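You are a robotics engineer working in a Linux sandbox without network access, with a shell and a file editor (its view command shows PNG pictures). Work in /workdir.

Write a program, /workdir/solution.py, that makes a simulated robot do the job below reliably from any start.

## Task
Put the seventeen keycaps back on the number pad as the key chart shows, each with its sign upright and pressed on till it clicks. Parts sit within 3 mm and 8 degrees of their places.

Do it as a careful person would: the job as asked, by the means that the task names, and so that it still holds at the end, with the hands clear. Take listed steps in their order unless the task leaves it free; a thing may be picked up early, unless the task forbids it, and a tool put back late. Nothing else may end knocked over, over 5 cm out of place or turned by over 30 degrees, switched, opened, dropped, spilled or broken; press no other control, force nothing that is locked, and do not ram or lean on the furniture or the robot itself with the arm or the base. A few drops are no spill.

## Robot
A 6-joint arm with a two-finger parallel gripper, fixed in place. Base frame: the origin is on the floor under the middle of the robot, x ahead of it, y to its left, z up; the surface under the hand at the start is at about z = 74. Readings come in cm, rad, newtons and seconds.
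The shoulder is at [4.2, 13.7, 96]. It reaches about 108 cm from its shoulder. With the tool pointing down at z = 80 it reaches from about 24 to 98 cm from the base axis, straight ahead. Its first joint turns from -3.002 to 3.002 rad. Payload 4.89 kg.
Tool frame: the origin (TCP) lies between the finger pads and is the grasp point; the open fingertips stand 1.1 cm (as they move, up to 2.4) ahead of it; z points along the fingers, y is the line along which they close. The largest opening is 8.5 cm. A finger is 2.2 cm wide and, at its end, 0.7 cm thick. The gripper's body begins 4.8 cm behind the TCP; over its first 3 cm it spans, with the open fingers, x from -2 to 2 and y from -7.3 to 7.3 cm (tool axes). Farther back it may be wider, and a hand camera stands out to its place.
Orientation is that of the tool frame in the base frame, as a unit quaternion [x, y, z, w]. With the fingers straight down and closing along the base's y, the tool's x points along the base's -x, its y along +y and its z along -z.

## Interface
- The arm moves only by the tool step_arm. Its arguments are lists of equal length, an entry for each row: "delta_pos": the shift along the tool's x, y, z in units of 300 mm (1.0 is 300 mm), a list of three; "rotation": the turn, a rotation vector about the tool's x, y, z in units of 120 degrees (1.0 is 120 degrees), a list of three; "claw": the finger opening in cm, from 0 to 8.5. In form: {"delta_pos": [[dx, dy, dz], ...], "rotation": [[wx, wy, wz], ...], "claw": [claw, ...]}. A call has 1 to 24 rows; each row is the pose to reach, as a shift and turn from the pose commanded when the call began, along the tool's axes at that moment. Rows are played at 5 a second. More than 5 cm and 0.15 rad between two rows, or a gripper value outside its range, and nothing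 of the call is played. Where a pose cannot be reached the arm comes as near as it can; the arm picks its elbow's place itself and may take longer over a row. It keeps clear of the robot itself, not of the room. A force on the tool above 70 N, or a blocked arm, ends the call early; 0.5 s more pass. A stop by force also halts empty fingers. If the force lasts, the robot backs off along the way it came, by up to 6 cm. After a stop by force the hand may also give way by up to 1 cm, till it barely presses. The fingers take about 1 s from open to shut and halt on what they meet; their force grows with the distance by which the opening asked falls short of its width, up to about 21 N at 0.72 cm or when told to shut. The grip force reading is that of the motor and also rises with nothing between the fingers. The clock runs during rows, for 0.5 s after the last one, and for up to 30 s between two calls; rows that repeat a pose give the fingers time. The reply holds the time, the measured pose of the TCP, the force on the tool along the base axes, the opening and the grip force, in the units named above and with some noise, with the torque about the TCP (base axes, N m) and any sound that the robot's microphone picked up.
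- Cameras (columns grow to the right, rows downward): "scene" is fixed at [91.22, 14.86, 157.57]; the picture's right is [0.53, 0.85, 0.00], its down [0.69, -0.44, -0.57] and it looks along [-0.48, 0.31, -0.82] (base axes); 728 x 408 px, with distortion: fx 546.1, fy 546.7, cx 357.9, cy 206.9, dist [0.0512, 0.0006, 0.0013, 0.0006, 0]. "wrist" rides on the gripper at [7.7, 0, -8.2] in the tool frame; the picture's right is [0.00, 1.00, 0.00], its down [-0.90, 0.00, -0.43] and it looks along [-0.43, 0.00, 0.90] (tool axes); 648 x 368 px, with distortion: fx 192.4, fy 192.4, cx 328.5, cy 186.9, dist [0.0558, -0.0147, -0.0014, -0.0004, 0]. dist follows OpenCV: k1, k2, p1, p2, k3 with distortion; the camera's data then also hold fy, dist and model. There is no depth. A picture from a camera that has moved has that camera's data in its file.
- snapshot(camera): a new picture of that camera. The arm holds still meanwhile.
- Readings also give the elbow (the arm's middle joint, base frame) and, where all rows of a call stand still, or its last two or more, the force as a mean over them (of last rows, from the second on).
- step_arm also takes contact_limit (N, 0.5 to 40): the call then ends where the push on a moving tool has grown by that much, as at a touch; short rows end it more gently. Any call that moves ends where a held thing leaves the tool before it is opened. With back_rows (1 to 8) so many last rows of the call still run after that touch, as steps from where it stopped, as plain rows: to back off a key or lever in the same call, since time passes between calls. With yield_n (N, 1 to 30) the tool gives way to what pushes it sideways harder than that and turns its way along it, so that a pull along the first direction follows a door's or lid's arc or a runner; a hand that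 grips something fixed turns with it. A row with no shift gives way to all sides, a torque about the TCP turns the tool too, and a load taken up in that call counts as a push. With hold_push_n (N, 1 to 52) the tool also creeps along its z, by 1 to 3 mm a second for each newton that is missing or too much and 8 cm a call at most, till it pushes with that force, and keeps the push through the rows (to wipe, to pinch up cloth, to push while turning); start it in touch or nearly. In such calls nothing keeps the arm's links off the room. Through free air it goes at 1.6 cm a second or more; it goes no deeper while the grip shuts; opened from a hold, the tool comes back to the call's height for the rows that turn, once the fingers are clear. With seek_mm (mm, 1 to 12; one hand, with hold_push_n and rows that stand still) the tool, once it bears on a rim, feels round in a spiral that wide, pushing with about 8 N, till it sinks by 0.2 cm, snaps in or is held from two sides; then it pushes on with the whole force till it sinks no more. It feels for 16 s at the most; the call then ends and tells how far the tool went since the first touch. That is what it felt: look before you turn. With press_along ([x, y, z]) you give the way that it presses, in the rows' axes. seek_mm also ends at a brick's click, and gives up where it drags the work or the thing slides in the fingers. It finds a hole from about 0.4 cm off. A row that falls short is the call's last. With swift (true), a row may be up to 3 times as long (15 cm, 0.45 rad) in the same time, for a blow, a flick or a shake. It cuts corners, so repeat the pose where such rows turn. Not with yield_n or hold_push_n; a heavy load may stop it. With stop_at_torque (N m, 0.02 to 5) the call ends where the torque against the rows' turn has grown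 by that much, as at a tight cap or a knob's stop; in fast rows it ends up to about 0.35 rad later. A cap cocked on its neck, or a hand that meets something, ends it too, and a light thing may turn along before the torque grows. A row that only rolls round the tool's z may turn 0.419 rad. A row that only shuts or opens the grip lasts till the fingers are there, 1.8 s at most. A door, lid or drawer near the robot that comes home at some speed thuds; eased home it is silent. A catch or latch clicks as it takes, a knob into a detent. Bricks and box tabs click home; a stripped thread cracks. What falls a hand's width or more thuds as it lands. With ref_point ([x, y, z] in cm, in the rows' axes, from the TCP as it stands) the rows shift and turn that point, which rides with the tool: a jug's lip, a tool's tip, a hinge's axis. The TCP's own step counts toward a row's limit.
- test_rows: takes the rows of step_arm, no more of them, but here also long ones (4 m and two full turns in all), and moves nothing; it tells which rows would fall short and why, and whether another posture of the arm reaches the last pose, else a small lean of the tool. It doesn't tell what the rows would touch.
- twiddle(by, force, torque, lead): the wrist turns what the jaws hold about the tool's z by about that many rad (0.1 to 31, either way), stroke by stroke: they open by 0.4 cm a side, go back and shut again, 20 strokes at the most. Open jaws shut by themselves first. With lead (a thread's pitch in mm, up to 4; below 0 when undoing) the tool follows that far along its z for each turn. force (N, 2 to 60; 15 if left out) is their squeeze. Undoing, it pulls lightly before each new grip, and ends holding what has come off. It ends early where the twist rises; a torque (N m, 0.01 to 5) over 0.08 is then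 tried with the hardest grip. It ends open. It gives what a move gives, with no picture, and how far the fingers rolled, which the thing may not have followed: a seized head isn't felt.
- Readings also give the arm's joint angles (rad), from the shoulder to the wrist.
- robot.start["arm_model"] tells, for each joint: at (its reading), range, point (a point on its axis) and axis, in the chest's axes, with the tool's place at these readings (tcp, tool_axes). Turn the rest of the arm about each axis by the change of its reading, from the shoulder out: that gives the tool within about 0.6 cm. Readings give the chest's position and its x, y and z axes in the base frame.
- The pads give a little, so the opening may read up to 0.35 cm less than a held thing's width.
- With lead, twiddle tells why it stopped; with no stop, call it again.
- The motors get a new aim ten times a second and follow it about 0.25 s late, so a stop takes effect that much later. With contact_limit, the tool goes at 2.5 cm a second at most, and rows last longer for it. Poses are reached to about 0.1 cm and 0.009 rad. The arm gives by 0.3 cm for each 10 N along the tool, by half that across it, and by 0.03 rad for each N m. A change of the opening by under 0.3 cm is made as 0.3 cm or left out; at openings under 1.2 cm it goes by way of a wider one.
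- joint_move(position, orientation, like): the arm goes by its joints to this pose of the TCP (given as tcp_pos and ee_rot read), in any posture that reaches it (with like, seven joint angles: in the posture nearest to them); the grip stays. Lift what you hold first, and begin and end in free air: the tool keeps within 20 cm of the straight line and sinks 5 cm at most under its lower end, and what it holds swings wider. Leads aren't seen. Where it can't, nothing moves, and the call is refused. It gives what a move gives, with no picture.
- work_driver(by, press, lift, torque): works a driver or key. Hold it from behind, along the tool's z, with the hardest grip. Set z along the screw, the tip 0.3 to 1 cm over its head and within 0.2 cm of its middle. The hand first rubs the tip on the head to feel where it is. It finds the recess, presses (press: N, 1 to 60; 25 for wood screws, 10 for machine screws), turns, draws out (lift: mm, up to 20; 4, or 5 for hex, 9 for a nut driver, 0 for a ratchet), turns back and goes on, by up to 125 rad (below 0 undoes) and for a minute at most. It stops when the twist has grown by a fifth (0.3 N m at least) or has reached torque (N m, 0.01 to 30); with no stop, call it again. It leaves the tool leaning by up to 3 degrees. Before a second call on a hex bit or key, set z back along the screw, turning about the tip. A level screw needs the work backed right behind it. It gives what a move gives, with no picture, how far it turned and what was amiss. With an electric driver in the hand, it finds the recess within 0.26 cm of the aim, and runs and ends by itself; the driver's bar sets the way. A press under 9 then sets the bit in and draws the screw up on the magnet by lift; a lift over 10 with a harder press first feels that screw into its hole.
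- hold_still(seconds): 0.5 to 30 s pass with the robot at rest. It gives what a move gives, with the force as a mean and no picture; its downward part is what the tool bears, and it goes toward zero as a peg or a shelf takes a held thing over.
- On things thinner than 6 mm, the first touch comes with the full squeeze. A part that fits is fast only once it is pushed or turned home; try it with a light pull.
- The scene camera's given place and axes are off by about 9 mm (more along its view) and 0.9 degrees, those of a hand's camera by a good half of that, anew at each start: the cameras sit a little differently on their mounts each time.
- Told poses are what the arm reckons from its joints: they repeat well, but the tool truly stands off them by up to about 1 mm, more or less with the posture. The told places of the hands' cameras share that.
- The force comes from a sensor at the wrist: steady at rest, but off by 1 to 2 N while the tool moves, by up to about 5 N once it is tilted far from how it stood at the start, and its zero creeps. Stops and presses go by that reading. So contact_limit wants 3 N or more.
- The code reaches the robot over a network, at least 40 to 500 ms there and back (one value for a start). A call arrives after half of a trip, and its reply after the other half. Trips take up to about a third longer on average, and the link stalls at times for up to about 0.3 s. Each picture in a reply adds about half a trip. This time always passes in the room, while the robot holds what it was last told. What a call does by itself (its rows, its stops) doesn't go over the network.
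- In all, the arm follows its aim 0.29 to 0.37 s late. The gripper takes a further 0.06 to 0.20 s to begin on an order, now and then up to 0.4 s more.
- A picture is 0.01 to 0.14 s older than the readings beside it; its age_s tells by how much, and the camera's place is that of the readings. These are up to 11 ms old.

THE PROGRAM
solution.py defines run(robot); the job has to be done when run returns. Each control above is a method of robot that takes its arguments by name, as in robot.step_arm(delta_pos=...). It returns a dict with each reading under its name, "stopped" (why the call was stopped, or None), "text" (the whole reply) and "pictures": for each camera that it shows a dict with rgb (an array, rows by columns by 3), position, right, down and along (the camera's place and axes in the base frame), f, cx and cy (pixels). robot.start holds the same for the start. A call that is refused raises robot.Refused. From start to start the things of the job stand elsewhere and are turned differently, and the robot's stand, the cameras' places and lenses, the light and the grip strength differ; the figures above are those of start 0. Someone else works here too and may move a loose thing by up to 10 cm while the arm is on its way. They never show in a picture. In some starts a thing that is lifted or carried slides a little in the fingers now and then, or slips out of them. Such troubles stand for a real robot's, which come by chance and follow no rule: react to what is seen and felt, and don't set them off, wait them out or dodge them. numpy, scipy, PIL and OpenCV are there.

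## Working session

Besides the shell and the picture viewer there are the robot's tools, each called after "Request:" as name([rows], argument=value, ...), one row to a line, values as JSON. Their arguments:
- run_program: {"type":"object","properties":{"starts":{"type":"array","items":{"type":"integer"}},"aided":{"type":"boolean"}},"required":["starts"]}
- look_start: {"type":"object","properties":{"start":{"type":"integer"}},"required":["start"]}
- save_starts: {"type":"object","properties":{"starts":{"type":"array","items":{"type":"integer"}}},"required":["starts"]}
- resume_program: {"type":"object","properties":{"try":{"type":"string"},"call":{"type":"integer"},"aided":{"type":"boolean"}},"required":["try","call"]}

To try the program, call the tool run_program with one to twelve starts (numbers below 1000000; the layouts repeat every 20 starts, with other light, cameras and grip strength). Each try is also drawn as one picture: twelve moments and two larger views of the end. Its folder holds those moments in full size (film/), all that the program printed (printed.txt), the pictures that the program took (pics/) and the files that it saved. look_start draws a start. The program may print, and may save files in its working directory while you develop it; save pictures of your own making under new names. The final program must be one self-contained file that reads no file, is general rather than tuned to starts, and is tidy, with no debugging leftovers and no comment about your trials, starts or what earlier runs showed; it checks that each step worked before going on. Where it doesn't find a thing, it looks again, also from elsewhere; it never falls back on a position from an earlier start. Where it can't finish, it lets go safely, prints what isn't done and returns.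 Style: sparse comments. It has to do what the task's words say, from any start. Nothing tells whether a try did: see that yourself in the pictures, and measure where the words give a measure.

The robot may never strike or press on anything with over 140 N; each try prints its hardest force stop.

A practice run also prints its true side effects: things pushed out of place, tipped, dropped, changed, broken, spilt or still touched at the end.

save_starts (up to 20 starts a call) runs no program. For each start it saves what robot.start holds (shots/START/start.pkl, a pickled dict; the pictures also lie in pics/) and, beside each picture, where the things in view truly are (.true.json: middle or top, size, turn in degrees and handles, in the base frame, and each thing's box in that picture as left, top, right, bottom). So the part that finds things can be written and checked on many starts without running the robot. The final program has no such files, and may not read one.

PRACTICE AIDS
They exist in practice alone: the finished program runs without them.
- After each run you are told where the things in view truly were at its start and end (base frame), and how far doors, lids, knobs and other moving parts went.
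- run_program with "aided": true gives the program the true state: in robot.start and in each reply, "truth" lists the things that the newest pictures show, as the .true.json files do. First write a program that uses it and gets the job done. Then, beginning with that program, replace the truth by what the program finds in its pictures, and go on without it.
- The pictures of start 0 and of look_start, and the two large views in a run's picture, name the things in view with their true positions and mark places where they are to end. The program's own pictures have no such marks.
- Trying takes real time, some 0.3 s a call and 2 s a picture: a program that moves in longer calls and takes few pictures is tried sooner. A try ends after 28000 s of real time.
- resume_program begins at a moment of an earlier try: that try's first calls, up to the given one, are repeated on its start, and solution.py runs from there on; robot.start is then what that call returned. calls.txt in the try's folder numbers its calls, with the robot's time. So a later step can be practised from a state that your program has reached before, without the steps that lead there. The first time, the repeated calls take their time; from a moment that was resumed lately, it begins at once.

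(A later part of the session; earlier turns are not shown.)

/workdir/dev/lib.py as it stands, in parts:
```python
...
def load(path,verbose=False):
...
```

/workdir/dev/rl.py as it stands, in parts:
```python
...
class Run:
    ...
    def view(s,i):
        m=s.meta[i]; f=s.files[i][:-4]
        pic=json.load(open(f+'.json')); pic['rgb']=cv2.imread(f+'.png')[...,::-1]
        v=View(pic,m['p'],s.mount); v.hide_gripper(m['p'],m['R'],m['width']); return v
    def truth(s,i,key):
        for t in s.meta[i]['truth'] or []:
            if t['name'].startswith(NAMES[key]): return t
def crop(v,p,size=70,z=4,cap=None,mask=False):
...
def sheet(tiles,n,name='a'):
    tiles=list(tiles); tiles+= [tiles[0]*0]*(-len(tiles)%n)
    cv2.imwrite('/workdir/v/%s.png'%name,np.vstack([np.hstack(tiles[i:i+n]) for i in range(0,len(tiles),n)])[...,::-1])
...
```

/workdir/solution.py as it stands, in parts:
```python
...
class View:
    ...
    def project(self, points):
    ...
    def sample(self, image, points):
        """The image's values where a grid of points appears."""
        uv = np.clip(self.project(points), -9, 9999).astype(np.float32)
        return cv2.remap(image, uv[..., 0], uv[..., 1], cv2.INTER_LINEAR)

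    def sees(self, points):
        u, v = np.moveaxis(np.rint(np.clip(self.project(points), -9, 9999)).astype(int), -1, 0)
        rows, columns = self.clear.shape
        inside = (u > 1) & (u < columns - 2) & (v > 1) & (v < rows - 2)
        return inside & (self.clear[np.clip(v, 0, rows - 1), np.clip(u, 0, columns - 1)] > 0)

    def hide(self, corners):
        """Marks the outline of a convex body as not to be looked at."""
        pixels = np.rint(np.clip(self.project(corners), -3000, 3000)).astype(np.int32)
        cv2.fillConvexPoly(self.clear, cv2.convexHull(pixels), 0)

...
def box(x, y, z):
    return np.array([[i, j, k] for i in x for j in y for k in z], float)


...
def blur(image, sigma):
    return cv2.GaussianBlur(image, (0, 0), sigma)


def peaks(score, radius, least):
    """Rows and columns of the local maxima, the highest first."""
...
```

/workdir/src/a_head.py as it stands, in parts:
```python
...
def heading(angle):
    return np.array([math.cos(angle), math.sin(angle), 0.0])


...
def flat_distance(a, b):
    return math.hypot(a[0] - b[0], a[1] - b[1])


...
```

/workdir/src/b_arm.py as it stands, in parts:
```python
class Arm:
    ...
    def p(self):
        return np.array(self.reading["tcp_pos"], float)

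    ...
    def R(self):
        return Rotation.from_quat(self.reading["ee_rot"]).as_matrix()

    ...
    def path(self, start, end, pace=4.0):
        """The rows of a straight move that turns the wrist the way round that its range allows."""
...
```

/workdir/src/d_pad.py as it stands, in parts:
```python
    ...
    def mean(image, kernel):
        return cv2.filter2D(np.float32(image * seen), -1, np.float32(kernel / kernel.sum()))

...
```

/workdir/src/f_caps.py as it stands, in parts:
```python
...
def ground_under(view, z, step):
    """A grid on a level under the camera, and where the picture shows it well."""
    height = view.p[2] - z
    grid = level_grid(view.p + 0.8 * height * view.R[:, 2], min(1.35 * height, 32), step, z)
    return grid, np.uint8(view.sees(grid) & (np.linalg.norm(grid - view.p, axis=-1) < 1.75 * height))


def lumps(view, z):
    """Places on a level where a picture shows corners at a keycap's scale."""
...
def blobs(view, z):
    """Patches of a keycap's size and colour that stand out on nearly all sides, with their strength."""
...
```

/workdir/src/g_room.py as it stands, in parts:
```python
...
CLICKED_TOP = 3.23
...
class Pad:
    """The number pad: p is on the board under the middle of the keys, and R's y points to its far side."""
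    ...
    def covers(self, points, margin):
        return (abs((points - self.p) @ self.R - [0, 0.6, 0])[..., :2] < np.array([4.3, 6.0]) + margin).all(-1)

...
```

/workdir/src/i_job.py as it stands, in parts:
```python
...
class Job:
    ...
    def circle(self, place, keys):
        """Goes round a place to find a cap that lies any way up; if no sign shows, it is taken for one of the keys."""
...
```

```bash
cd /workdir && sed -n 530,549p runs/014_start8/trace.txt | cut -c1-200; sed -n 1166,1400p runs/014_start8/trace.txt | grep -v '^ *v[0-9]\|read_cap' | cut -c1-170 | head -70
```

```text
  press-> True
put_on  0
  examine  <Num Lock [31.42 44.91 75.09] tilt 3 yaw -86.4 s 0.90/1>
    choose_grasp-> <G Num Lock w 2.80 lean 0.00 bite 0.40 shift 0.0 land [0.000 0.000]> <-  <Num Lock [31.42 44.91 75.09] tilt 0 yaw -86.4 s 0.00/0>
    v105 truth lock keycap [31.5, 44.8, 74.6] -86.0 0 [74.0, 75.1]
    v106 truth lock keycap [31.5, 44.8, 74.6] -86.0 0 [74.0, 75.1]
    read_cap-> [<Num Lock [31.51 44.86 75.02] tilt 3 yaw -86.2 s 0.94/2> </ [31.7  45.29 74.99] tilt 18 yaw 175.6 s 0.41/2> <* [31.81 44.28 74.84] tilt 31 yaw 16.4 s 0.31/2>] <- [31.42 44.91 75.09] [v
  examine-> <Num Lock [31.51 44.86 75.02] tilt 0 yaw -86.4 s 0.94/0>
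  choose_grasp-> <G Num Lock w 2.80 lean 0.00 bite 0.40 shift 0.0 land [0.000 0.000]> <-  <Num Lock [31.51 44.86 75.02] tilt 0 yaw -86.4 s 0.94/0>
  pick  <Num Lock [31.51 44.86 75.02] tilt 0 yaw -86.4 s 0.94/0> <G Num Lock w 2.80 lean 0.00 bite 0.40 shift 0.0 land [0.000 0.000]>
    c448 t1012 [31.5  44.82 80.63] F [1.2, -0.6, 0.9] w 2.81 
    c449 t1015 [31.54 44.87 77.03] F [0.6, -1.0, 0.7] w 2.81 
    c450 t1017 [31.54 44.87 77.03] F [0.4, -0.6, 0.3] w 1.63 
  pick-> True
  place 
      DROP Num Lock [40.84 57.75 83.09]
    carry-> False <-  [42.16 59.59 80.09]
  place-> False
  search_near  [41.14 58.17 81.16] 0
    v107 truth lock keycap [34.7, 61.9, 75.3] 75.0 95 [74.4, 76.3]
review 
  pad_stays-> False <-  v241
  follow_pad 
  follow_pad-> True
survey 
  scan_pad 
    pad_stays-> True <-  v245
put_on  4
  examine  <7 [37.92 54.92 75.42] tilt 0 yaw 154.9 s 0.94/0>
    choose_grasp-> <G 7 w 2.80 lean 0.00 bite 0.40 shift 0.0 land [0.000 0.000]> <-  <7 [37.92 54.92 75.42] tilt 0 yaw 154.9 s 0.00/0>
  examine-> <7 [37.94 54.87 75.55] tilt 0 yaw 155.0 s 0.97/0>
  choose_grasp-> <G 7 w 2.80 lean 0.00 bite 0.40 shift 0.0 land [0.000 0.000]> <-  <7 [37.94 54.87 75.55] tilt 0 yaw 155.0 s 0.97/0>
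  pick  <7 [37.94 54.87 75.55] tilt 0 yaw 155.0 s 0.97/0> <G 7 w 2.80 lean 0.00 bite 0.40 shift 0.0 land [0.000 0.000]>
    c1009 t2342 [37.9  54.85 80.62] F [0.4, -0.4, 0.1] w 2.81 
    c1010 t2345 [37.99 54.9  77.55] F [1.1, -0.9, 0.5] w 2.81 
    c1011 t2346 [37.98 54.89 77.56] F [1.3, -1.0, 0.3] w 2.81 
    c1012 t2348 [37.86 54.85 77.57] F [0.9, -0.3, -0.3] w 2.81 
    c1013 t2349 [37.99 54.9  77.54] F [0.9, -0.7, -0.2] w 2.81 
    c1014 t2351 [37.99 54.9  77.54] F [1.2, -1.1, -0.3] w 1.63 
  pick-> True
  place 
    carry-> True <-  [42.42 57.8  80.09]
    pad_stays-> True <-  v249
    c1019 t2364 [42.47 57.76 81.14] F [0.8, -0.7, 1.1] w 1.63 
    c1020 t2365 [42.35 57.81 81.14] F [0.9, -1.3, 0.4] w 1.63 
    c1021 t2366 [42.49 57.86 81.14] F [0.3, -0.6, 0.6] w 1.63 
    c1022 t2368 [42.45 57.75 81.13] F [0.0, -0.8, 0.3] w 1.63 
    c1023 t2370 [42.33 57.79 80.13] F [1.0, 0.0, 0.2] w 1.63 
    c1024 t2372 [42.33 57.78 80.13] F [1.1, -0.3, 0.2] w 2.4 
    c1025 t2373 [42.32 57.79 80.62] F [0.6, -0.4, -0.3] w 2.4 
  place-> True
  fit_cap-> <7 [42.38 57.77 77.77] tilt 3 yaw 1.1 s 0.90/1> <- <7 [42.42 57.8  77.77] tilt 0 yaw -0.6 s 0.00/0> [v250]
  press  4
    c1027 t2375 [42.46 57.88 80.64] F [0.5, -0.4, -0.5] w 0.0 
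    c1028 t2377 [42.44 57.77 80.63] F [1.4, -0.8, -0.3] w 0.0 
    c1029 t2379 [42.44 57.78 80.17] F [1.6, -0.8, 1.0] w 0.0 stopped in row 7: the force on the tool changed by as much a
    c1030 t2381 [42.45 57.79 80.06] F [0.7, -2.4, 9.7] w 0.0  heard: snap
    c1031 t2382 [42.45 57.8  80.26] F [1.0, -0.6, 0.5] w 0.0 
    c1032 t2383 [42.48 57.8  80.59] F [0.8, -1.8, -0.1] w 0.0 
  press-> True
put_on  0
  examine  <Num Lock [20.73 63.45 75.43] tilt 23 yaw 86.5 s 0.73/1>
    choose_grasp-> <G Num Lock w 2.80 lean 0.00 bite 0.40 shift 0.0 land [0.000 0.000]> <-  <Num Lock [20.73 63.45 75.43] tilt 0 yaw 86.5 s 0.00/0>
  circle  [20.94 63.51 74.9 ] [0 0]
    fit_body-> [<Num Lock [21.21 64.94 76.2 ] tilt 127 yaw 3.1 s 0.35/0> <Num Lock [21.22 65.1  76.17] tilt 128 yaw 90.0 s 0.35/0> <Num Lock [21.1  64.57 76.01] tilt 126 
  search_near  [20.73 63.45 75.43] 0
put_on  0
  examine  <Num Lock [20.72 60.69 75.42] tilt 31 yaw 92.4 s 0.76/1>
    choose_grasp-> <G Num Lock w 2.80 lean 0.00 bite 0.40 shift 0.0 land [0.000 0.000]> <-  <Num Lock [20.72 60.69 75.42] tilt 0 yaw 92.4 s 0.00/0>
  circle  [21.01 60.63 74.93] [0 0]
    fit_body-> [<Num Lock [21.36 62.09 76.23] tilt 121 yaw 81.2 s 0.31/0> <Num Lock [21.35 62.08 76.23] tilt 121 yaw -8.9 s 0.31/0> <Num Lock [21.35 62.09 76.23] tilt 121
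  search_near  [20.72 60.69 75.42] 0
review 
  pad_stays-> True <-  v268
survey 
  scan_pad 
    pad_stays-> True <-  v269
put_on  0
  circle  [21.07 60.84 74.95] [0 0]
    fit_body-> [<Num Lock [21.62 60.77 74.64] tilt 113 yaw 6.8 s 0.33/0> <Num Lock [21.61 60.73 74.63] tilt 113 yaw 95.2 s 0.33/0> <Num Lock [21.51 61.1  74.67] tilt 109 
  search_near  [20.74 60.83 75.42] 0
put_on  0
  examine  <Num Lock [20.7  63.38 75.43] tilt 21 yaw 87.0 s 0.74/1>
    choose_grasp-> <G Num Lock w 2.80 lean 0.00 bite 0.40 shift 0.0 land [0.000 0.000]> <-  <Num Lock [20.7  63.38 75.43] tilt 0 yaw 87.0 s 0.00/0>
  circle  [20.9  63.45 74.89] [0 0]
    fit_body-> [<Num Lock [21.2  64.53 76.17] tilt 127 yaw 91.3 s 0.33/0> <Num Lock [20.89 65.65 75.18] tilt 167 yaw 24.3 s 0.30/0> <Num Lock [20.88 65.51 75.18] tilt 167
  search_near  [20.7  63.38 75.43] 0
review 
  pad_stays-> True <-  v284
survey 
```

```bash
cd /workdir && cat > dev/t27.py <<'E'
exec(open('/workdir/dev/rl.py').read())
r=Run('014_start8')
tiles=[]
for i in (107,171,173,245):
    v=r.view(i); im=np.uint8(v.rgb).copy()
    t=r.truth(i,0)
    if t:
        u=v.project(t['centre']); cv2.circle(im,(int(u[0]),int(u[1])),22,(255,0,0),1)
    for q in ([21,61,75.4],[20.7,63.4,75.4]):
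        u=v.project(q); cv2.circle(im,(int(u[0]),int(u[1])),10,(0,0,255),1)
    tiles.append(im)
sheet(tiles,2)
E
python3 dev/t27.py
```

```text
(no output)
```

View /workdir/v/a.png

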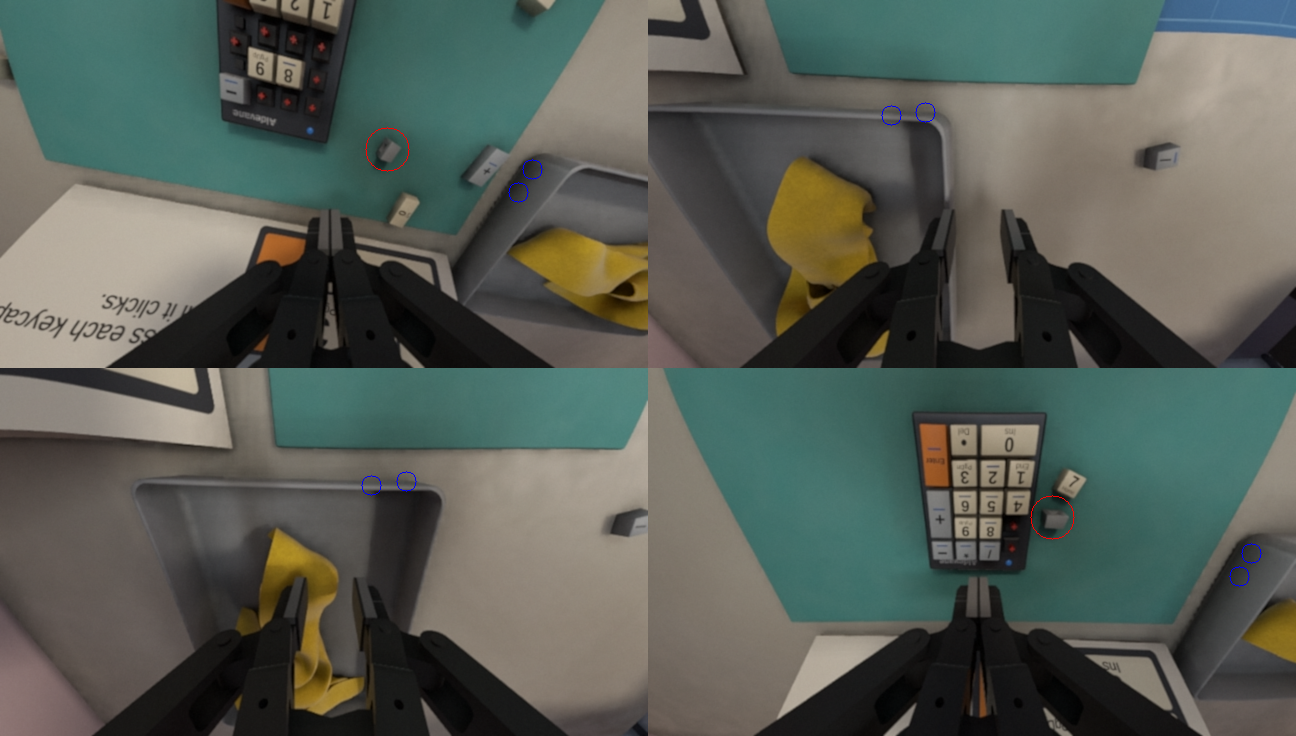

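```bash
cd /workdir && cat > dev/t27.py <<'E'
exec(open('/workdir/dev/rl.py').read())
r=Run('014_start15')
tiles=[]; P=np.array([68.2,7.9,74.9])
for i in range(len(r.meta)-150,len(r.meta)):
    m=r.meta[i]
    if m['tag'][-1] not in('survey','search_near'): continue
    v=r.view(i)
    if v.sees(P) and np.linalg.norm(v.p-P)<1.75*(v.p[2]-P[2]):
        B=blobs(v,m['pad'][0][2]+1.2); L=lumps(v,m['pad'][0][2]+1.0)
        print(i,m['tag'][-1],'d %.0f'%np.linalg.norm(v.p-P),[round(float(s),2) for s,p in B if flat_distance(p,P)<1.5],[round(float(s),2) for s,p in B][:8],[k for k,p in enumerate(L) if flat_distance(p,P)<1.5],len(L))
        tiles.append(crop(v,P,100,2))
sheet(tiles[:18],6)
E
python3 dev/t27.py; python3 dev/brief.py 014/15 1200 | cut -c1-200; grep -n 'circle  ' runs/014_start15/trace.txt | tail -32 | awk '{printf "%s %s %s | ",$1,$3,$4}'
```

```text
302 survey d 28 [0.09] [0.42, 0.27, 0.2, 0.17, 0.15, 0.15, 0.14, 0.14] [5] 14
303 survey d 25 [0.07] [0.21, 0.2, 0.18, 0.17, 0.14, 0.11, 0.1, 0.1] [0] 4
304 survey d 22 [0.08] [0.41, 0.29, 0.24, 0.21, 0.19, 0.19, 0.18, 0.18] [5] 17
305 survey d 26 [0.06] [0.45, 0.33, 0.31, 0.27, 0.25, 0.24, 0.23, 0.21] [9] 21
334 survey d 27 [0.09] [0.25, 0.19, 0.17, 0.16, 0.16, 0.14, 0.13, 0.13] [] 9
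339 survey d 21 [0.13] [0.26, 0.2, 0.19, 0.18, 0.17, 0.16, 0.15, 0.14] [4] 13
340 survey d 23 [0.1] [0.35, 0.3, 0.27, 0.26, 0.24, 0.23, 0.22, 0.19] [3] 16
372 survey d 25 [] [0.23, 0.21, 0.21, 0.19, 0.17, 0.15, 0.13, 0.12] [] 14
374 survey d 26 [0.12] [0.3, 0.25, 0.21, 0.19, 0.18, 0.17, 0.16, 0.15] [9] 16
379 survey d 30 [] [0.38, 0.3, 0.24, 0.23, 0.22, 0.22, 0.22, 0.19] [15] 29
408 survey d 21 [0.14] [0.35, 0.29, 0.19, 0.18, 0.15, 0.14, 0.12, 0.12] [5] 9
409 survey d 23 [0.1] [0.44, 0.36, 0.36, 0.36, 0.26, 0.26, 0.25, 0.22] [10] 23
72 . e:.@61,-18 t0 G SLIP !carry !place search o o o c:.@60,-17 t95
120 3 e:3@61,-14 t0 G DROP o c:3@67,-21 t121
154 3 o c:3@67,-21 t121 G(-2.10,0.75,1.0) set_do
172 3 o c:3@68,-29 t95 G(-1.10,0.75,0.2) set_do
227 . o c:.@60,-17 t95 G(-0.85,0.75,0.1) !pick
243 . o c:.@60,-17 t96 G(0.65,0.75,0.1) !pick
258 . o c:.@60,-17 t95 G(1.35,0.75,1.0) set_do
278 . o c:.@67,-11 t96 G(-1.10,0.75,0.2) set_do SLIP !carry search o o c:.@75,-14 t95
320 8 e:8@80,-12 t0 G DROP o o o c:8@76,-15 t93
368 8 o c:8@76,-15 t96 G(-1.85,0.20,1.0) set_do
386 8 o c:8@68,-12 t96 G(-1.10,0.75,0.2) set_do
441 NL o c:Num Lock@70,-6 t0 G DONE
480 5 e:5@60,-9 t18 G(-0.25,0.75,0.0) set_do
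497 5 e:5@68,-11 t0 G DROP o c:5@70,-18 t47
531 5 o c:5@70,-18 t49 G(0.45,0.50,0.0) set_do
585 0 e:0@76,-34 t0 G DROP o c:0@71,-28 t92
617 0 o c:0@71,-28 t94 G(-0.85,0.75,0.1) set_do
676 - e:-@70,-36 t0 G DROP
696 - e:-@72,-29 t0 G
725 - e:-@74,-23 t25 G(-0.25,0.75,0.0) SLIP !pick
743 - e:-@75,-23 t1 G(0.00,0.75,0.0) set_do
761 - e:-@68,-29 t0 G !pad_stays follow DONE
800 + e:+@79,-6 t0 G DROP
819 + e:+@77,-13 t37 G(0.45,0.75,0.0) set_do
870 En e:Enter@80,-34 t0 G DROP o c:Enter@66,-27 t95
904 En o c:Enter@66,-27 t95 G(-0.85,0.75,0.1) set_do
925 En e:Enter@72,-29 t0 G
953 En e:Enter@68,-24 t2 DONE
968 1 e:1@60,-34 t0 G DROP
1024 2 e:2@63,-37 t0 G DROP o c:2@69,-20 t64
1055 2 o c:2@69,-20 t67 G(-0.85,0.75,0.1) set_do
1150 * e:*@75,-43 t0 G SLIP DROP
1238 4 e:4@69,-46 t0 G DROP
1260 4 o c:4@68,-13 t0 G DONE
1297 / e:/@67,10 t0 G DROP o o o
1340 . o c:.@75,-14 t95 G(-1.10,0.75,0.2) set_do
1397 survey o o o o o
1456 survey o o o o o
1508 survey o o o o o
1567 survey o o o o o
533: [ 70.46 | 611: [ 71.18 | 619: [ 71.18 | 898: [ 66.85 | 906: [ 66.26 | 1049: [ 69.05 | 1057: [ 69.17 | 1262: [ 67.49 | 1320: [60. 0.58 | 1327: [91. 18.33 | 1334: [68. 4.33 | 1342: [ 74.56 | 1419: [ 65.96 | 1426: [87.17 6.32 | 1433: [78.59 4.27 | 1440: [ 85.23 | 1447: [ 85.03 | 1471: [ 39.44 | 1478: [ 34.58 | 1485: [ 65.96 | 1492: [ 39.94 | 1499: [57.94 -2.02 | 1530: [84.6 -8.26 | 1537: [ 59.63 | 1544: [ 84.13 | 1551: [ 65.96 | 1558: [ 86.31 | 1582: [ 85.91 | 1589: [ 65.96 | 1596: [80.41 1.35 | 1603: [65.93 1.34 | 1610: [78.15 1.71 | 
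```

View /workdir/v/a.png

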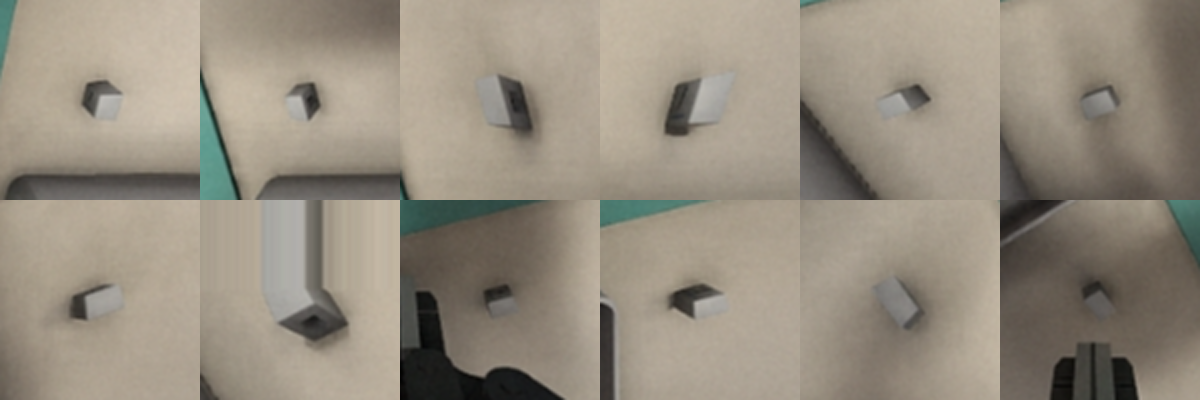

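```bash
cd /workdir && ls runs | tr '\n' ' ' | tail -c 400; cat > dev/t28.py <<'E'
exec(open('/workdir/dev/rl.py').read())
D=[]
for d in sorted(glob.glob('/workdir/runs/01[34]_start*')):
    if not os.path.isdir(d): continue
    r=Run(os.path.basename(d))
    for i,m in enumerate(r.meta):
        if not m['tag'] or m['tag'][-1] not in('survey','search_near') or not m['truth']: continue
        pad=Pad(*m['pad'])
        caps=[t for t in m['truth'] if 'keycap' in t['name']]
        tum=[t for t in caps if (t.get('tilt') or 0)>45 and not pad.covers(np.array(t['centre']),0) and t['centre'][2]>73]
        if not tum and i%4: continue
        D.append((os.path.basename(d),i,len(tum)))
print(len(D),sum(d[2]>0 for d in D)); pickle.dump(D,open('/workdir/dev/blobset.pkl','wb'))
print(caps[0])
E
python3 dev/t28.py
```

```text
 007_start0 008_start0 008_start11 008_start2 008_start8 009_start14 009_start7 010_start0 010_start1 010_start11 010_start5 011_start0 011_start5 012_start0 012_start1 012_start10 012_start13 012_start16 012_start5 013_start12 013_start17 013_start19 013_start2 013_start3 013_start4 013_start6 013_start9 014_start11 014_start14 014_start15 014_start18 014_start37 014_start5 014_start7 014_start8 307 227
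{'name': 'lock keycap', 'centre': [38.8, 57.6, 75.3], 'size': [1.8, 1.8, 1.2], 'yaw': -5.0, 'tilt': 95, 'foot_top_z': [74.4, 76.3]}
```

```bash
cd /workdir && cat > dev/t29.py <<'E'
exec(open('/workdir/dev/rl.py').read())
D=pickle.load(open('/workdir/dev/blobset.pkl','rb')); RUNS={}
def blobs2(view, z, mode=0):
    grid, seen = ground_under(view, z, 0.25)
    colour = np.log(blur(view.sample(view.rgb, grid), 0.8) + 12)
    steps = [np.rint(RING * heading(a)[:2]).astype(int) for a in np.arange(16) * math.pi / 8]
    around = np.array([np.roll(colour, step, (0, 1)) for step in steps])
    hidden = np.array([np.roll(seen, step, (0, 1)) == 0 for step in steps])
    contrast = np.sort(np.maximum(abs(around - colour).max(-1), hidden), 0)[3] * (hidden.sum(0) < 8)
    edges = np.linalg.norm(np.gradient(colour, axis=(0, 1)), axis=(0, 3)) * cv2.erode(seen, np.ones((3, 3)))
    inside = blur(np.float32(np.minimum(edges, CL)), 2.5)
    busy = blur(np.float32(np.minimum(edges, CL)), 1.0)
    ring = np.sort([np.roll(busy, step, (0, 1)) for step in steps], 0)
    green, blue = colour[..., 1] - colour[..., 0], colour[..., 2] - colour[..., 0]
    pale, orange = (abs(green + 0.07) < 0.2) & (abs(blue + 0.13) < 0.35), (green < -0.33) & (blue < green - 0.3)
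    light = colour[..., 0] > np.median(around[..., 0], 0) - LIGHT
    body = blur(np.float32(np.minimum(contrast, CC) / CC * (pale | orange) * light * seen), 2)
    strength = np.float32(body * inside / (inside + K * ring[:14].mean(0) + E0))
    return [(strength[at], grid[at]) for at in peaks(strength, 8, 0.03)]
def bench(f,dump=False):
    P=[];N=[];bad=[]
    for name,i,_ in D:
        r=RUNS.setdefault(name,None) or Run(name); RUNS[name]=r
        m=r.meta[i]; pad=Pad(*m['pad'])
        v=VC.get((name,i))
        caps=[t for t in m['truth'] if 'keycap' in t['name']]
        if v is None:
            v=r.view(i); v.hide(pad.p + box((-4.3, 4.3), (-5.4, 6.6), (0, CLICKED_TOP - 0.6)) @ pad.R.T); VC[name,i]=v
        z=pad.p[2]+1.0
        B=f(v,z)
        def lev(t): c=np.array(t['centre']); return v.p+(c-v.p)*(z-v.p[2])/(c[2]-v.p[2])
        def chart(p): q=(p-pad.p)@pad.R; return q[1]>14 and abs(q[0])<20
        neg=[(s,p) for s,p in B if all(flat_distance(p,lev(t))>2.8 for t in caps) and not chart(p) and not pad.covers(p,1)]
        N+=[(s,name,i,p) for s,p in neg]
        for t in caps:
            c=np.array(t['centre'])
            if (t.get('tilt') or 0)>45 and not pad.covers(c,0) and v.sees(c+box((-1,1),(-1,1),(0,))).all() and np.linalg.norm(v.p-c)<1.6*(v.p[2]-c[2]):
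                P.append((max([s for s,p in B if flat_distance(p,lev(t))<1.5]+[0]),name,i,c,t['name']))
    ns=np.array([n[0] for n in N]); ps=np.array([p[0] for p in P])
    rank=np.array([(ns>s).sum()/len(D) for s in ps])
    print('n',len(P),'neg/view outranking: pct 50/75/90/95',np.percentile(rank,[50,75,90,95]).round(2),'pos pct5/25/50',np.percentile(ps,[5,25,50]).round(2),'neg top .1/.3/1 per view',np.sort(ns)[::-1][[int(len(D)*x) for x in(.1,.3,1)]].round(2))
    return P,N
VC={}
RING,CL,LIGHT,CC,K,E0=10,0.2,0.3,0.3,3,0.02
if __name__=='__main__':
    bench(blobs); bench(blobs2)
    LIGHT=0.9; bench(blobs2)
    CC=0.15; bench(blobs2)
    K=8; bench(blobs2)
E
time python3 dev/t29.py
```

```text
n 167 neg/view outranking: pct 50/75/90/95 [0.24 1.03 9.06 9.06] pos pct5/25/50 [0.   0.25 0.38] neg top .1/.3/1 per view [0.43 0.37 0.25]
n 167 neg/view outranking: pct 50/75/90/95 [0.38 0.74 4.9  9.56] pos pct5/25/50 [0.   0.38 0.44] neg top .1/.3/1 per view [0.53 0.47 0.35]
n 167 neg/view outranking: pct 50/75/90/95 [0.62 1.19 2.23 9.11] pos pct5/25/50 [0.   0.38 0.45] neg top .1/.3/1 per view [0.56 0.51 0.4 ]
n 167 neg/view outranking: pct 50/75/90/95 [ 1.08  2.01  3.25 10.27] pos pct5/25/50 [0.   0.4  0.46] neg top .1/.3/1 per view [0.6  0.55 0.47]
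n 167 neg/view outranking: pct 50/75/90/95 [ 1.38  2.64  3.94 10.23] pos pct5/25/50 [0.   0.23 0.28] neg top .1/.3/1 per view [0.46 0.39 0.31]
real	2m42.271s
user	2m22.986s
sys	0m19.322s
```

```bash
cd /workdir && cat > dev/t30.py <<'E'
__name__='x'
exec(open('/workdir/dev/t29.py').read())
LIGHT=0.6
P,N=bench(blobs2)
N.sort(key=lambda n:-n[0]); P.sort(key=lambda n:n[0])
T=[];seen=[]
for s,name,i,p in N:
    if any(n==name and flat_distance(p,q)<2.5 for n,q in seen): continue
    seen.append((name,p)); im=crop(VC[name,i],p,70,2); cv2.putText(im,'%.2f'%s,(2,14),0,0.5,(255,0,0)); T.append(im)
    if len(T)==36: break
for s,name,i,p,n in P[:27]:
    im=crop(VC[name,i],p,70,2); cv2.putText(im,'%.2f %s'%(s,n[:4]),(2,14),0,0.5,(0,0,255)); T.append(im)
sheet(T,9)
E
time python3 dev/t30.py
```

```text
n 167 neg/view outranking: pct 50/75/90/95 [0.55 1.07 2.59 9.22] pos pct5/25/50 [0.   0.38 0.44] neg top .1/.3/1 per view [0.54 0.49 0.39]
real	0m53.135s
user	0m39.959s
sys	0m13.154s
```

View /workdir/v/a.png

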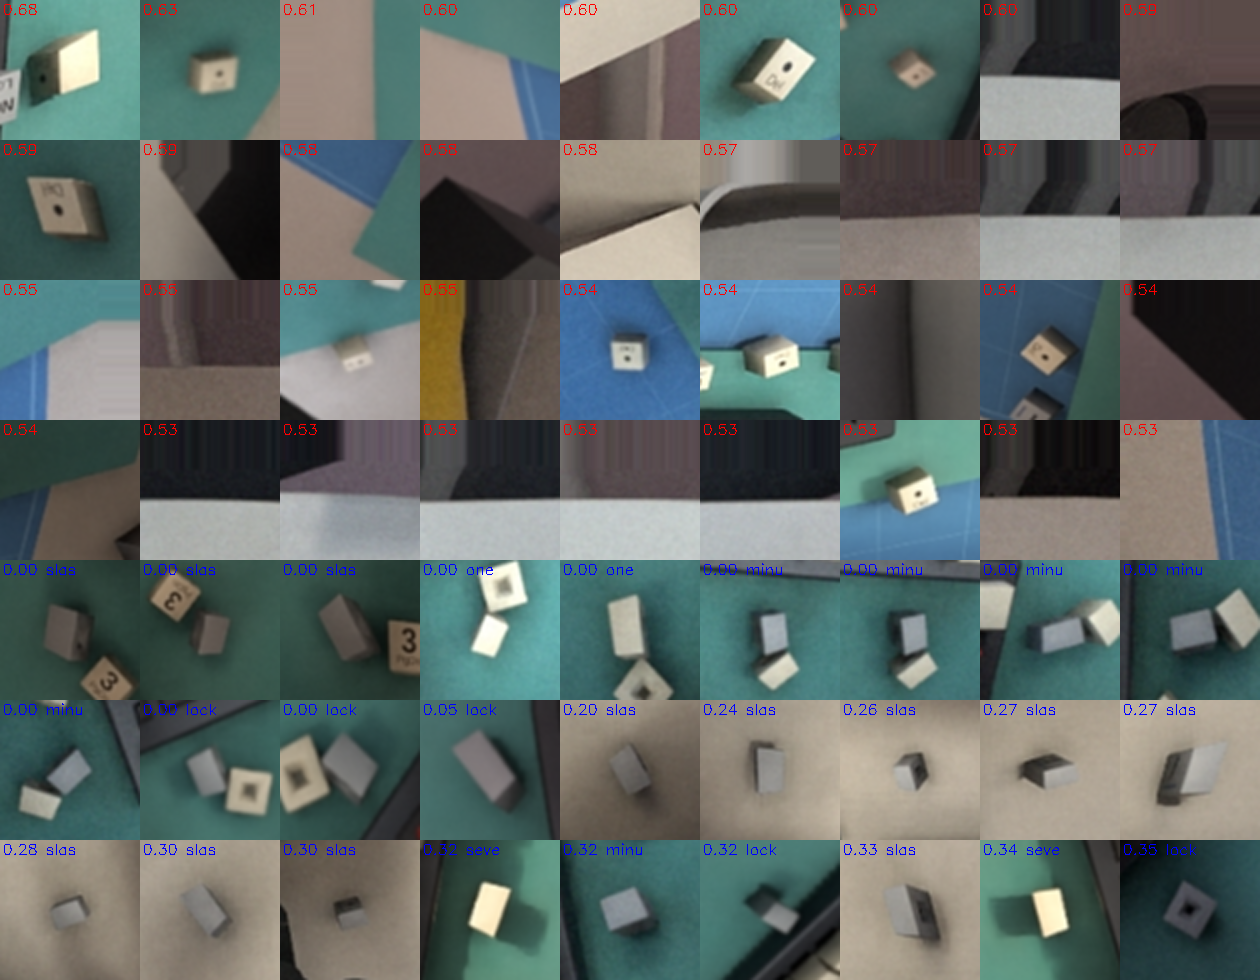

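```bash
cd /workdir && cat > dev/t30.py <<'E'
__name__='x'
exec(open('/workdir/dev/t29.py').read())
def blobs3(view, z):
    grid, seen = ground_under(view, z, 0.25)
    colour = np.log(blur(view.sample(view.rgb, grid), 0.8) + 12)
    def ring(image):
        return np.array([np.roll(image, np.rint(10 * heading(a * math.pi / 8)[:2]).astype(int), (0, 1)) for a in range(16)])
    around, hidden = ring(colour), ring(seen) == 0
    contrast = np.sort(np.maximum(abs(around - colour).max(-1), hidden), 0)[3] * (hidden.sum(0) < 8)
    dy, dx = np.gradient(colour, axis=(0, 1)) * cv2.erode(seen, np.ones((3, 3)))[..., None]
    soft = 1 / (dx * dx + dy * dy).sum(-1, keepdims=True).__add__(CL * CL)
    xx, xy, yy = (np.float32((a * b * soft).sum(-1)) for a, b in ((dx, dx), (dx, dy), (dy, dy)))
    busy = np.sort(ring(blur(xx + yy, 1.0)), 0)[:13].mean(0)
    xx, xy, yy = (blur(part, 3.5) for part in (xx, xy, yy))
    corner = np.maximum(xx + yy - np.hypot(xx - yy, 2 * xy), 0)
    green, blue = colour[..., 1] - colour[..., 0], colour[..., 2] - colour[..., 0]
    pale, orange = (abs(green + 0.07) < 0.2) & (abs(blue + 0.13) < 0.35), (green < -0.33) & (blue < green - 0.3)
    light = colour[..., 0] > np.median(around[..., 0], 0) - LIGHT
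    body = blur(np.float32(np.minimum(contrast, CC) / CC * (pale | orange) * light * seen), 2)
    strength = np.float32(body * corner / (corner + K * busy + E0))
    return [(strength[at], grid[at]) for at in peaks(strength, 6, 0.1)]
import sys
for LIGHT,CC,CL,K,E0 in eval(sys.argv[1]):
    P,N=bench(blobs3)
N.sort(key=lambda n:-n[0]); P.sort(key=lambda n:n[0])
T=[];seen=[]
for s,name,i,p in N:
    if any(n==name and flat_distance(p,q)<2.5 for n,q in seen): continue
    seen.append((name,p)); im=crop(VC[name,i],p,70,2); cv2.putText(im,'%.2f'%s,(2,14),0,0.5,(255,0,0)); T.append(im)
    if len(T)==45: break
for s,name,i,p,n in P[:18]:
    im=crop(VC[name,i],p,70,2); cv2.putText(im,'%.2f %s'%(s,n[:4]),(2,14),0,0.5,(0,0,255)); T.append(im)
sheet(T,9)
E
time python3 dev/t30.py '[(0.8,0.3,0.1,1,0.05),(0.8,0.15,0.05,1,0.1),(0.8,0.15,0.1,2,0.05),(0.8,0.15,0.1,1,0.05)]'
```

```text
n 167 neg/view outranking: pct 50/75/90/95 [0.22 0.35 0.69 5.11] pos pct5/25/50 [0.   0.54 0.6 ] neg top .1/.3/1 per view [0.7  0.56 0.38]
n 167 neg/view outranking: pct 50/75/90/95 [0.49 0.86 1.74 6.8 ] pos pct5/25/50 [0.   0.47 0.52] neg top .1/.3/1 per view [0.62 0.56 0.45]
n 167 neg/view outranking: pct 50/75/90/95 [0.3  0.56 1.23 5.86] pos pct5/25/50 [0.   0.46 0.53] neg top .1/.3/1 per view [0.65 0.53 0.39]
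n 167 neg/view outranking: pct 50/75/90/95 [0.32 0.54 1.29 6.47] pos pct5/25/50 [0.   0.57 0.62] neg top .1/.3/1 per view [0.72 0.63 0.5 ]
real	2m12.612s
user	1m59.763s
sys	0m12.897s
```

View /workdir/v/a.png

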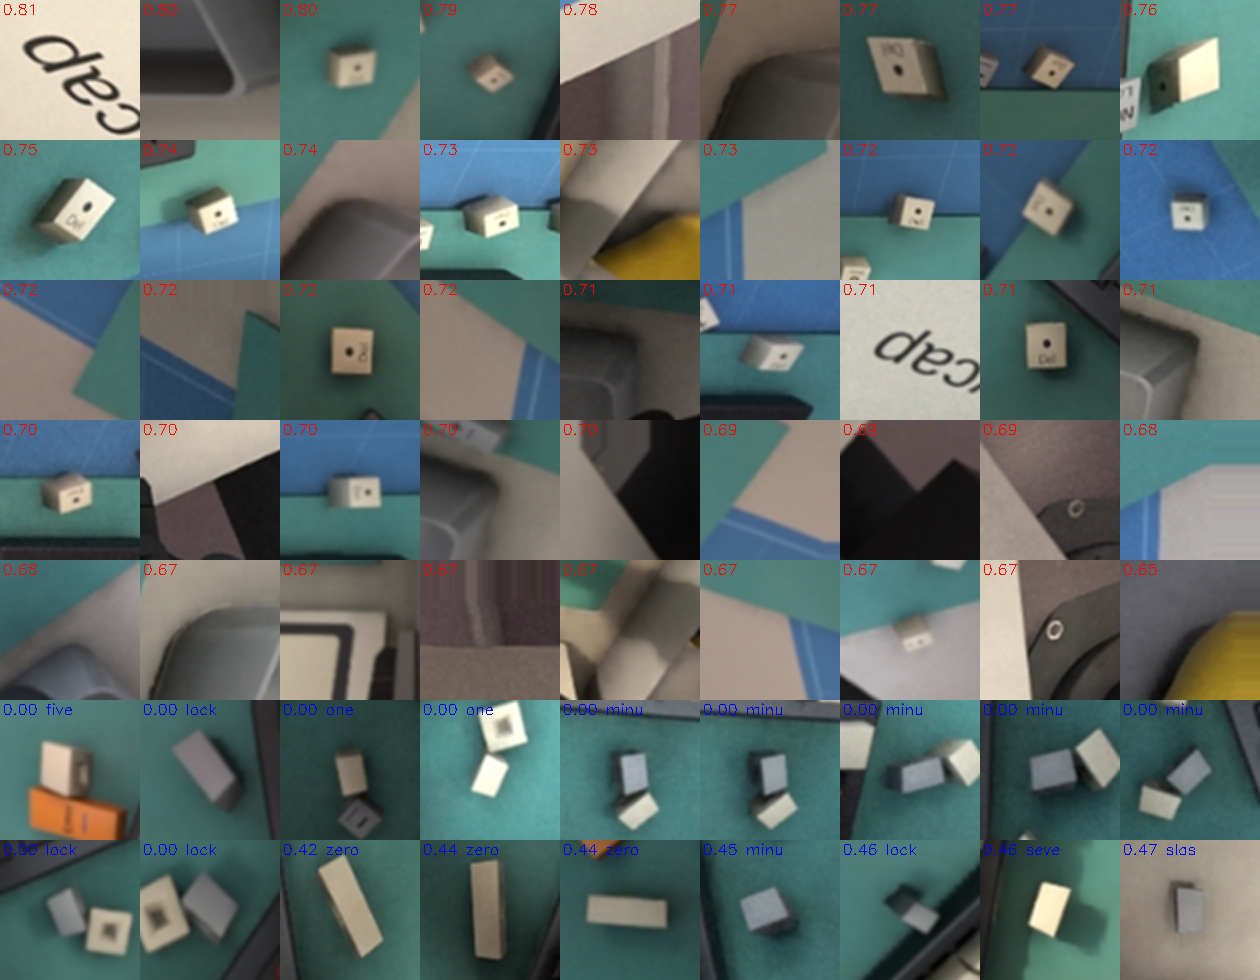

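```bash
cd /workdir && sed -i 's/hidden), 0)\[3\] \* (hidden.sum(0) < 8)/hidden), 0)[NTH] * (hidden.sum(0) < 8)/; s/, 0)\[:13\].mean(0)/, 0)[:NB].mean(0)/; s/for LIGHT,CC,CL,K,E0 in/for LIGHT,CC,CL,K,E0,NTH,NB in/' dev/t30.py && time python3 dev/t30.py '[(0.8,0.3,0.1,1,0.05,1,13),(0.8,0.25,0.1,1,0.05,0,13),(0.8,0.25,0.1,1,0.05,1,16),(0.8,0.2,0.1,1,0.05,0,16),(0.8,0.25,0.1,0.5,0.05,1,16)]'
```

```text
n 167 neg/view outranking: pct 50/75/90/95 [0.14 0.19 0.41 3.93] pos pct5/25/50 [0.   0.51 0.58] neg top .1/.3/1 per view [0.67 0.42 0.27]
n 167 neg/view outranking: pct 50/75/90/95 [0.13 0.14 0.81 2.87] pos pct5/25/50 [0.   0.47 0.56] neg top .1/.3/1 per view [0.65 0.32 0.2 ]
n 167 neg/view outranking: pct 50/75/90/95 [0.13 0.19 0.4  3.7 ] pos pct5/25/50 [0.   0.47 0.54] neg top .1/.3/1 per view [0.61 0.39 0.26]
n 167 neg/view outranking: pct 50/75/90/95 [0.12 0.14 0.39 2.78] pos pct5/25/50 [0.   0.45 0.52] neg top .1/.3/1 per view [0.61 0.3  0.19]
n 167 neg/view outranking: pct 50/75/90/95 [0.13 0.19 0.75 4.41] pos pct5/25/50 [0.   0.55 0.62] neg top .1/.3/1 per view [0.7  0.47 0.33]
real	3m31.809s
user	2m59.571s
sys	0m31.093s
```

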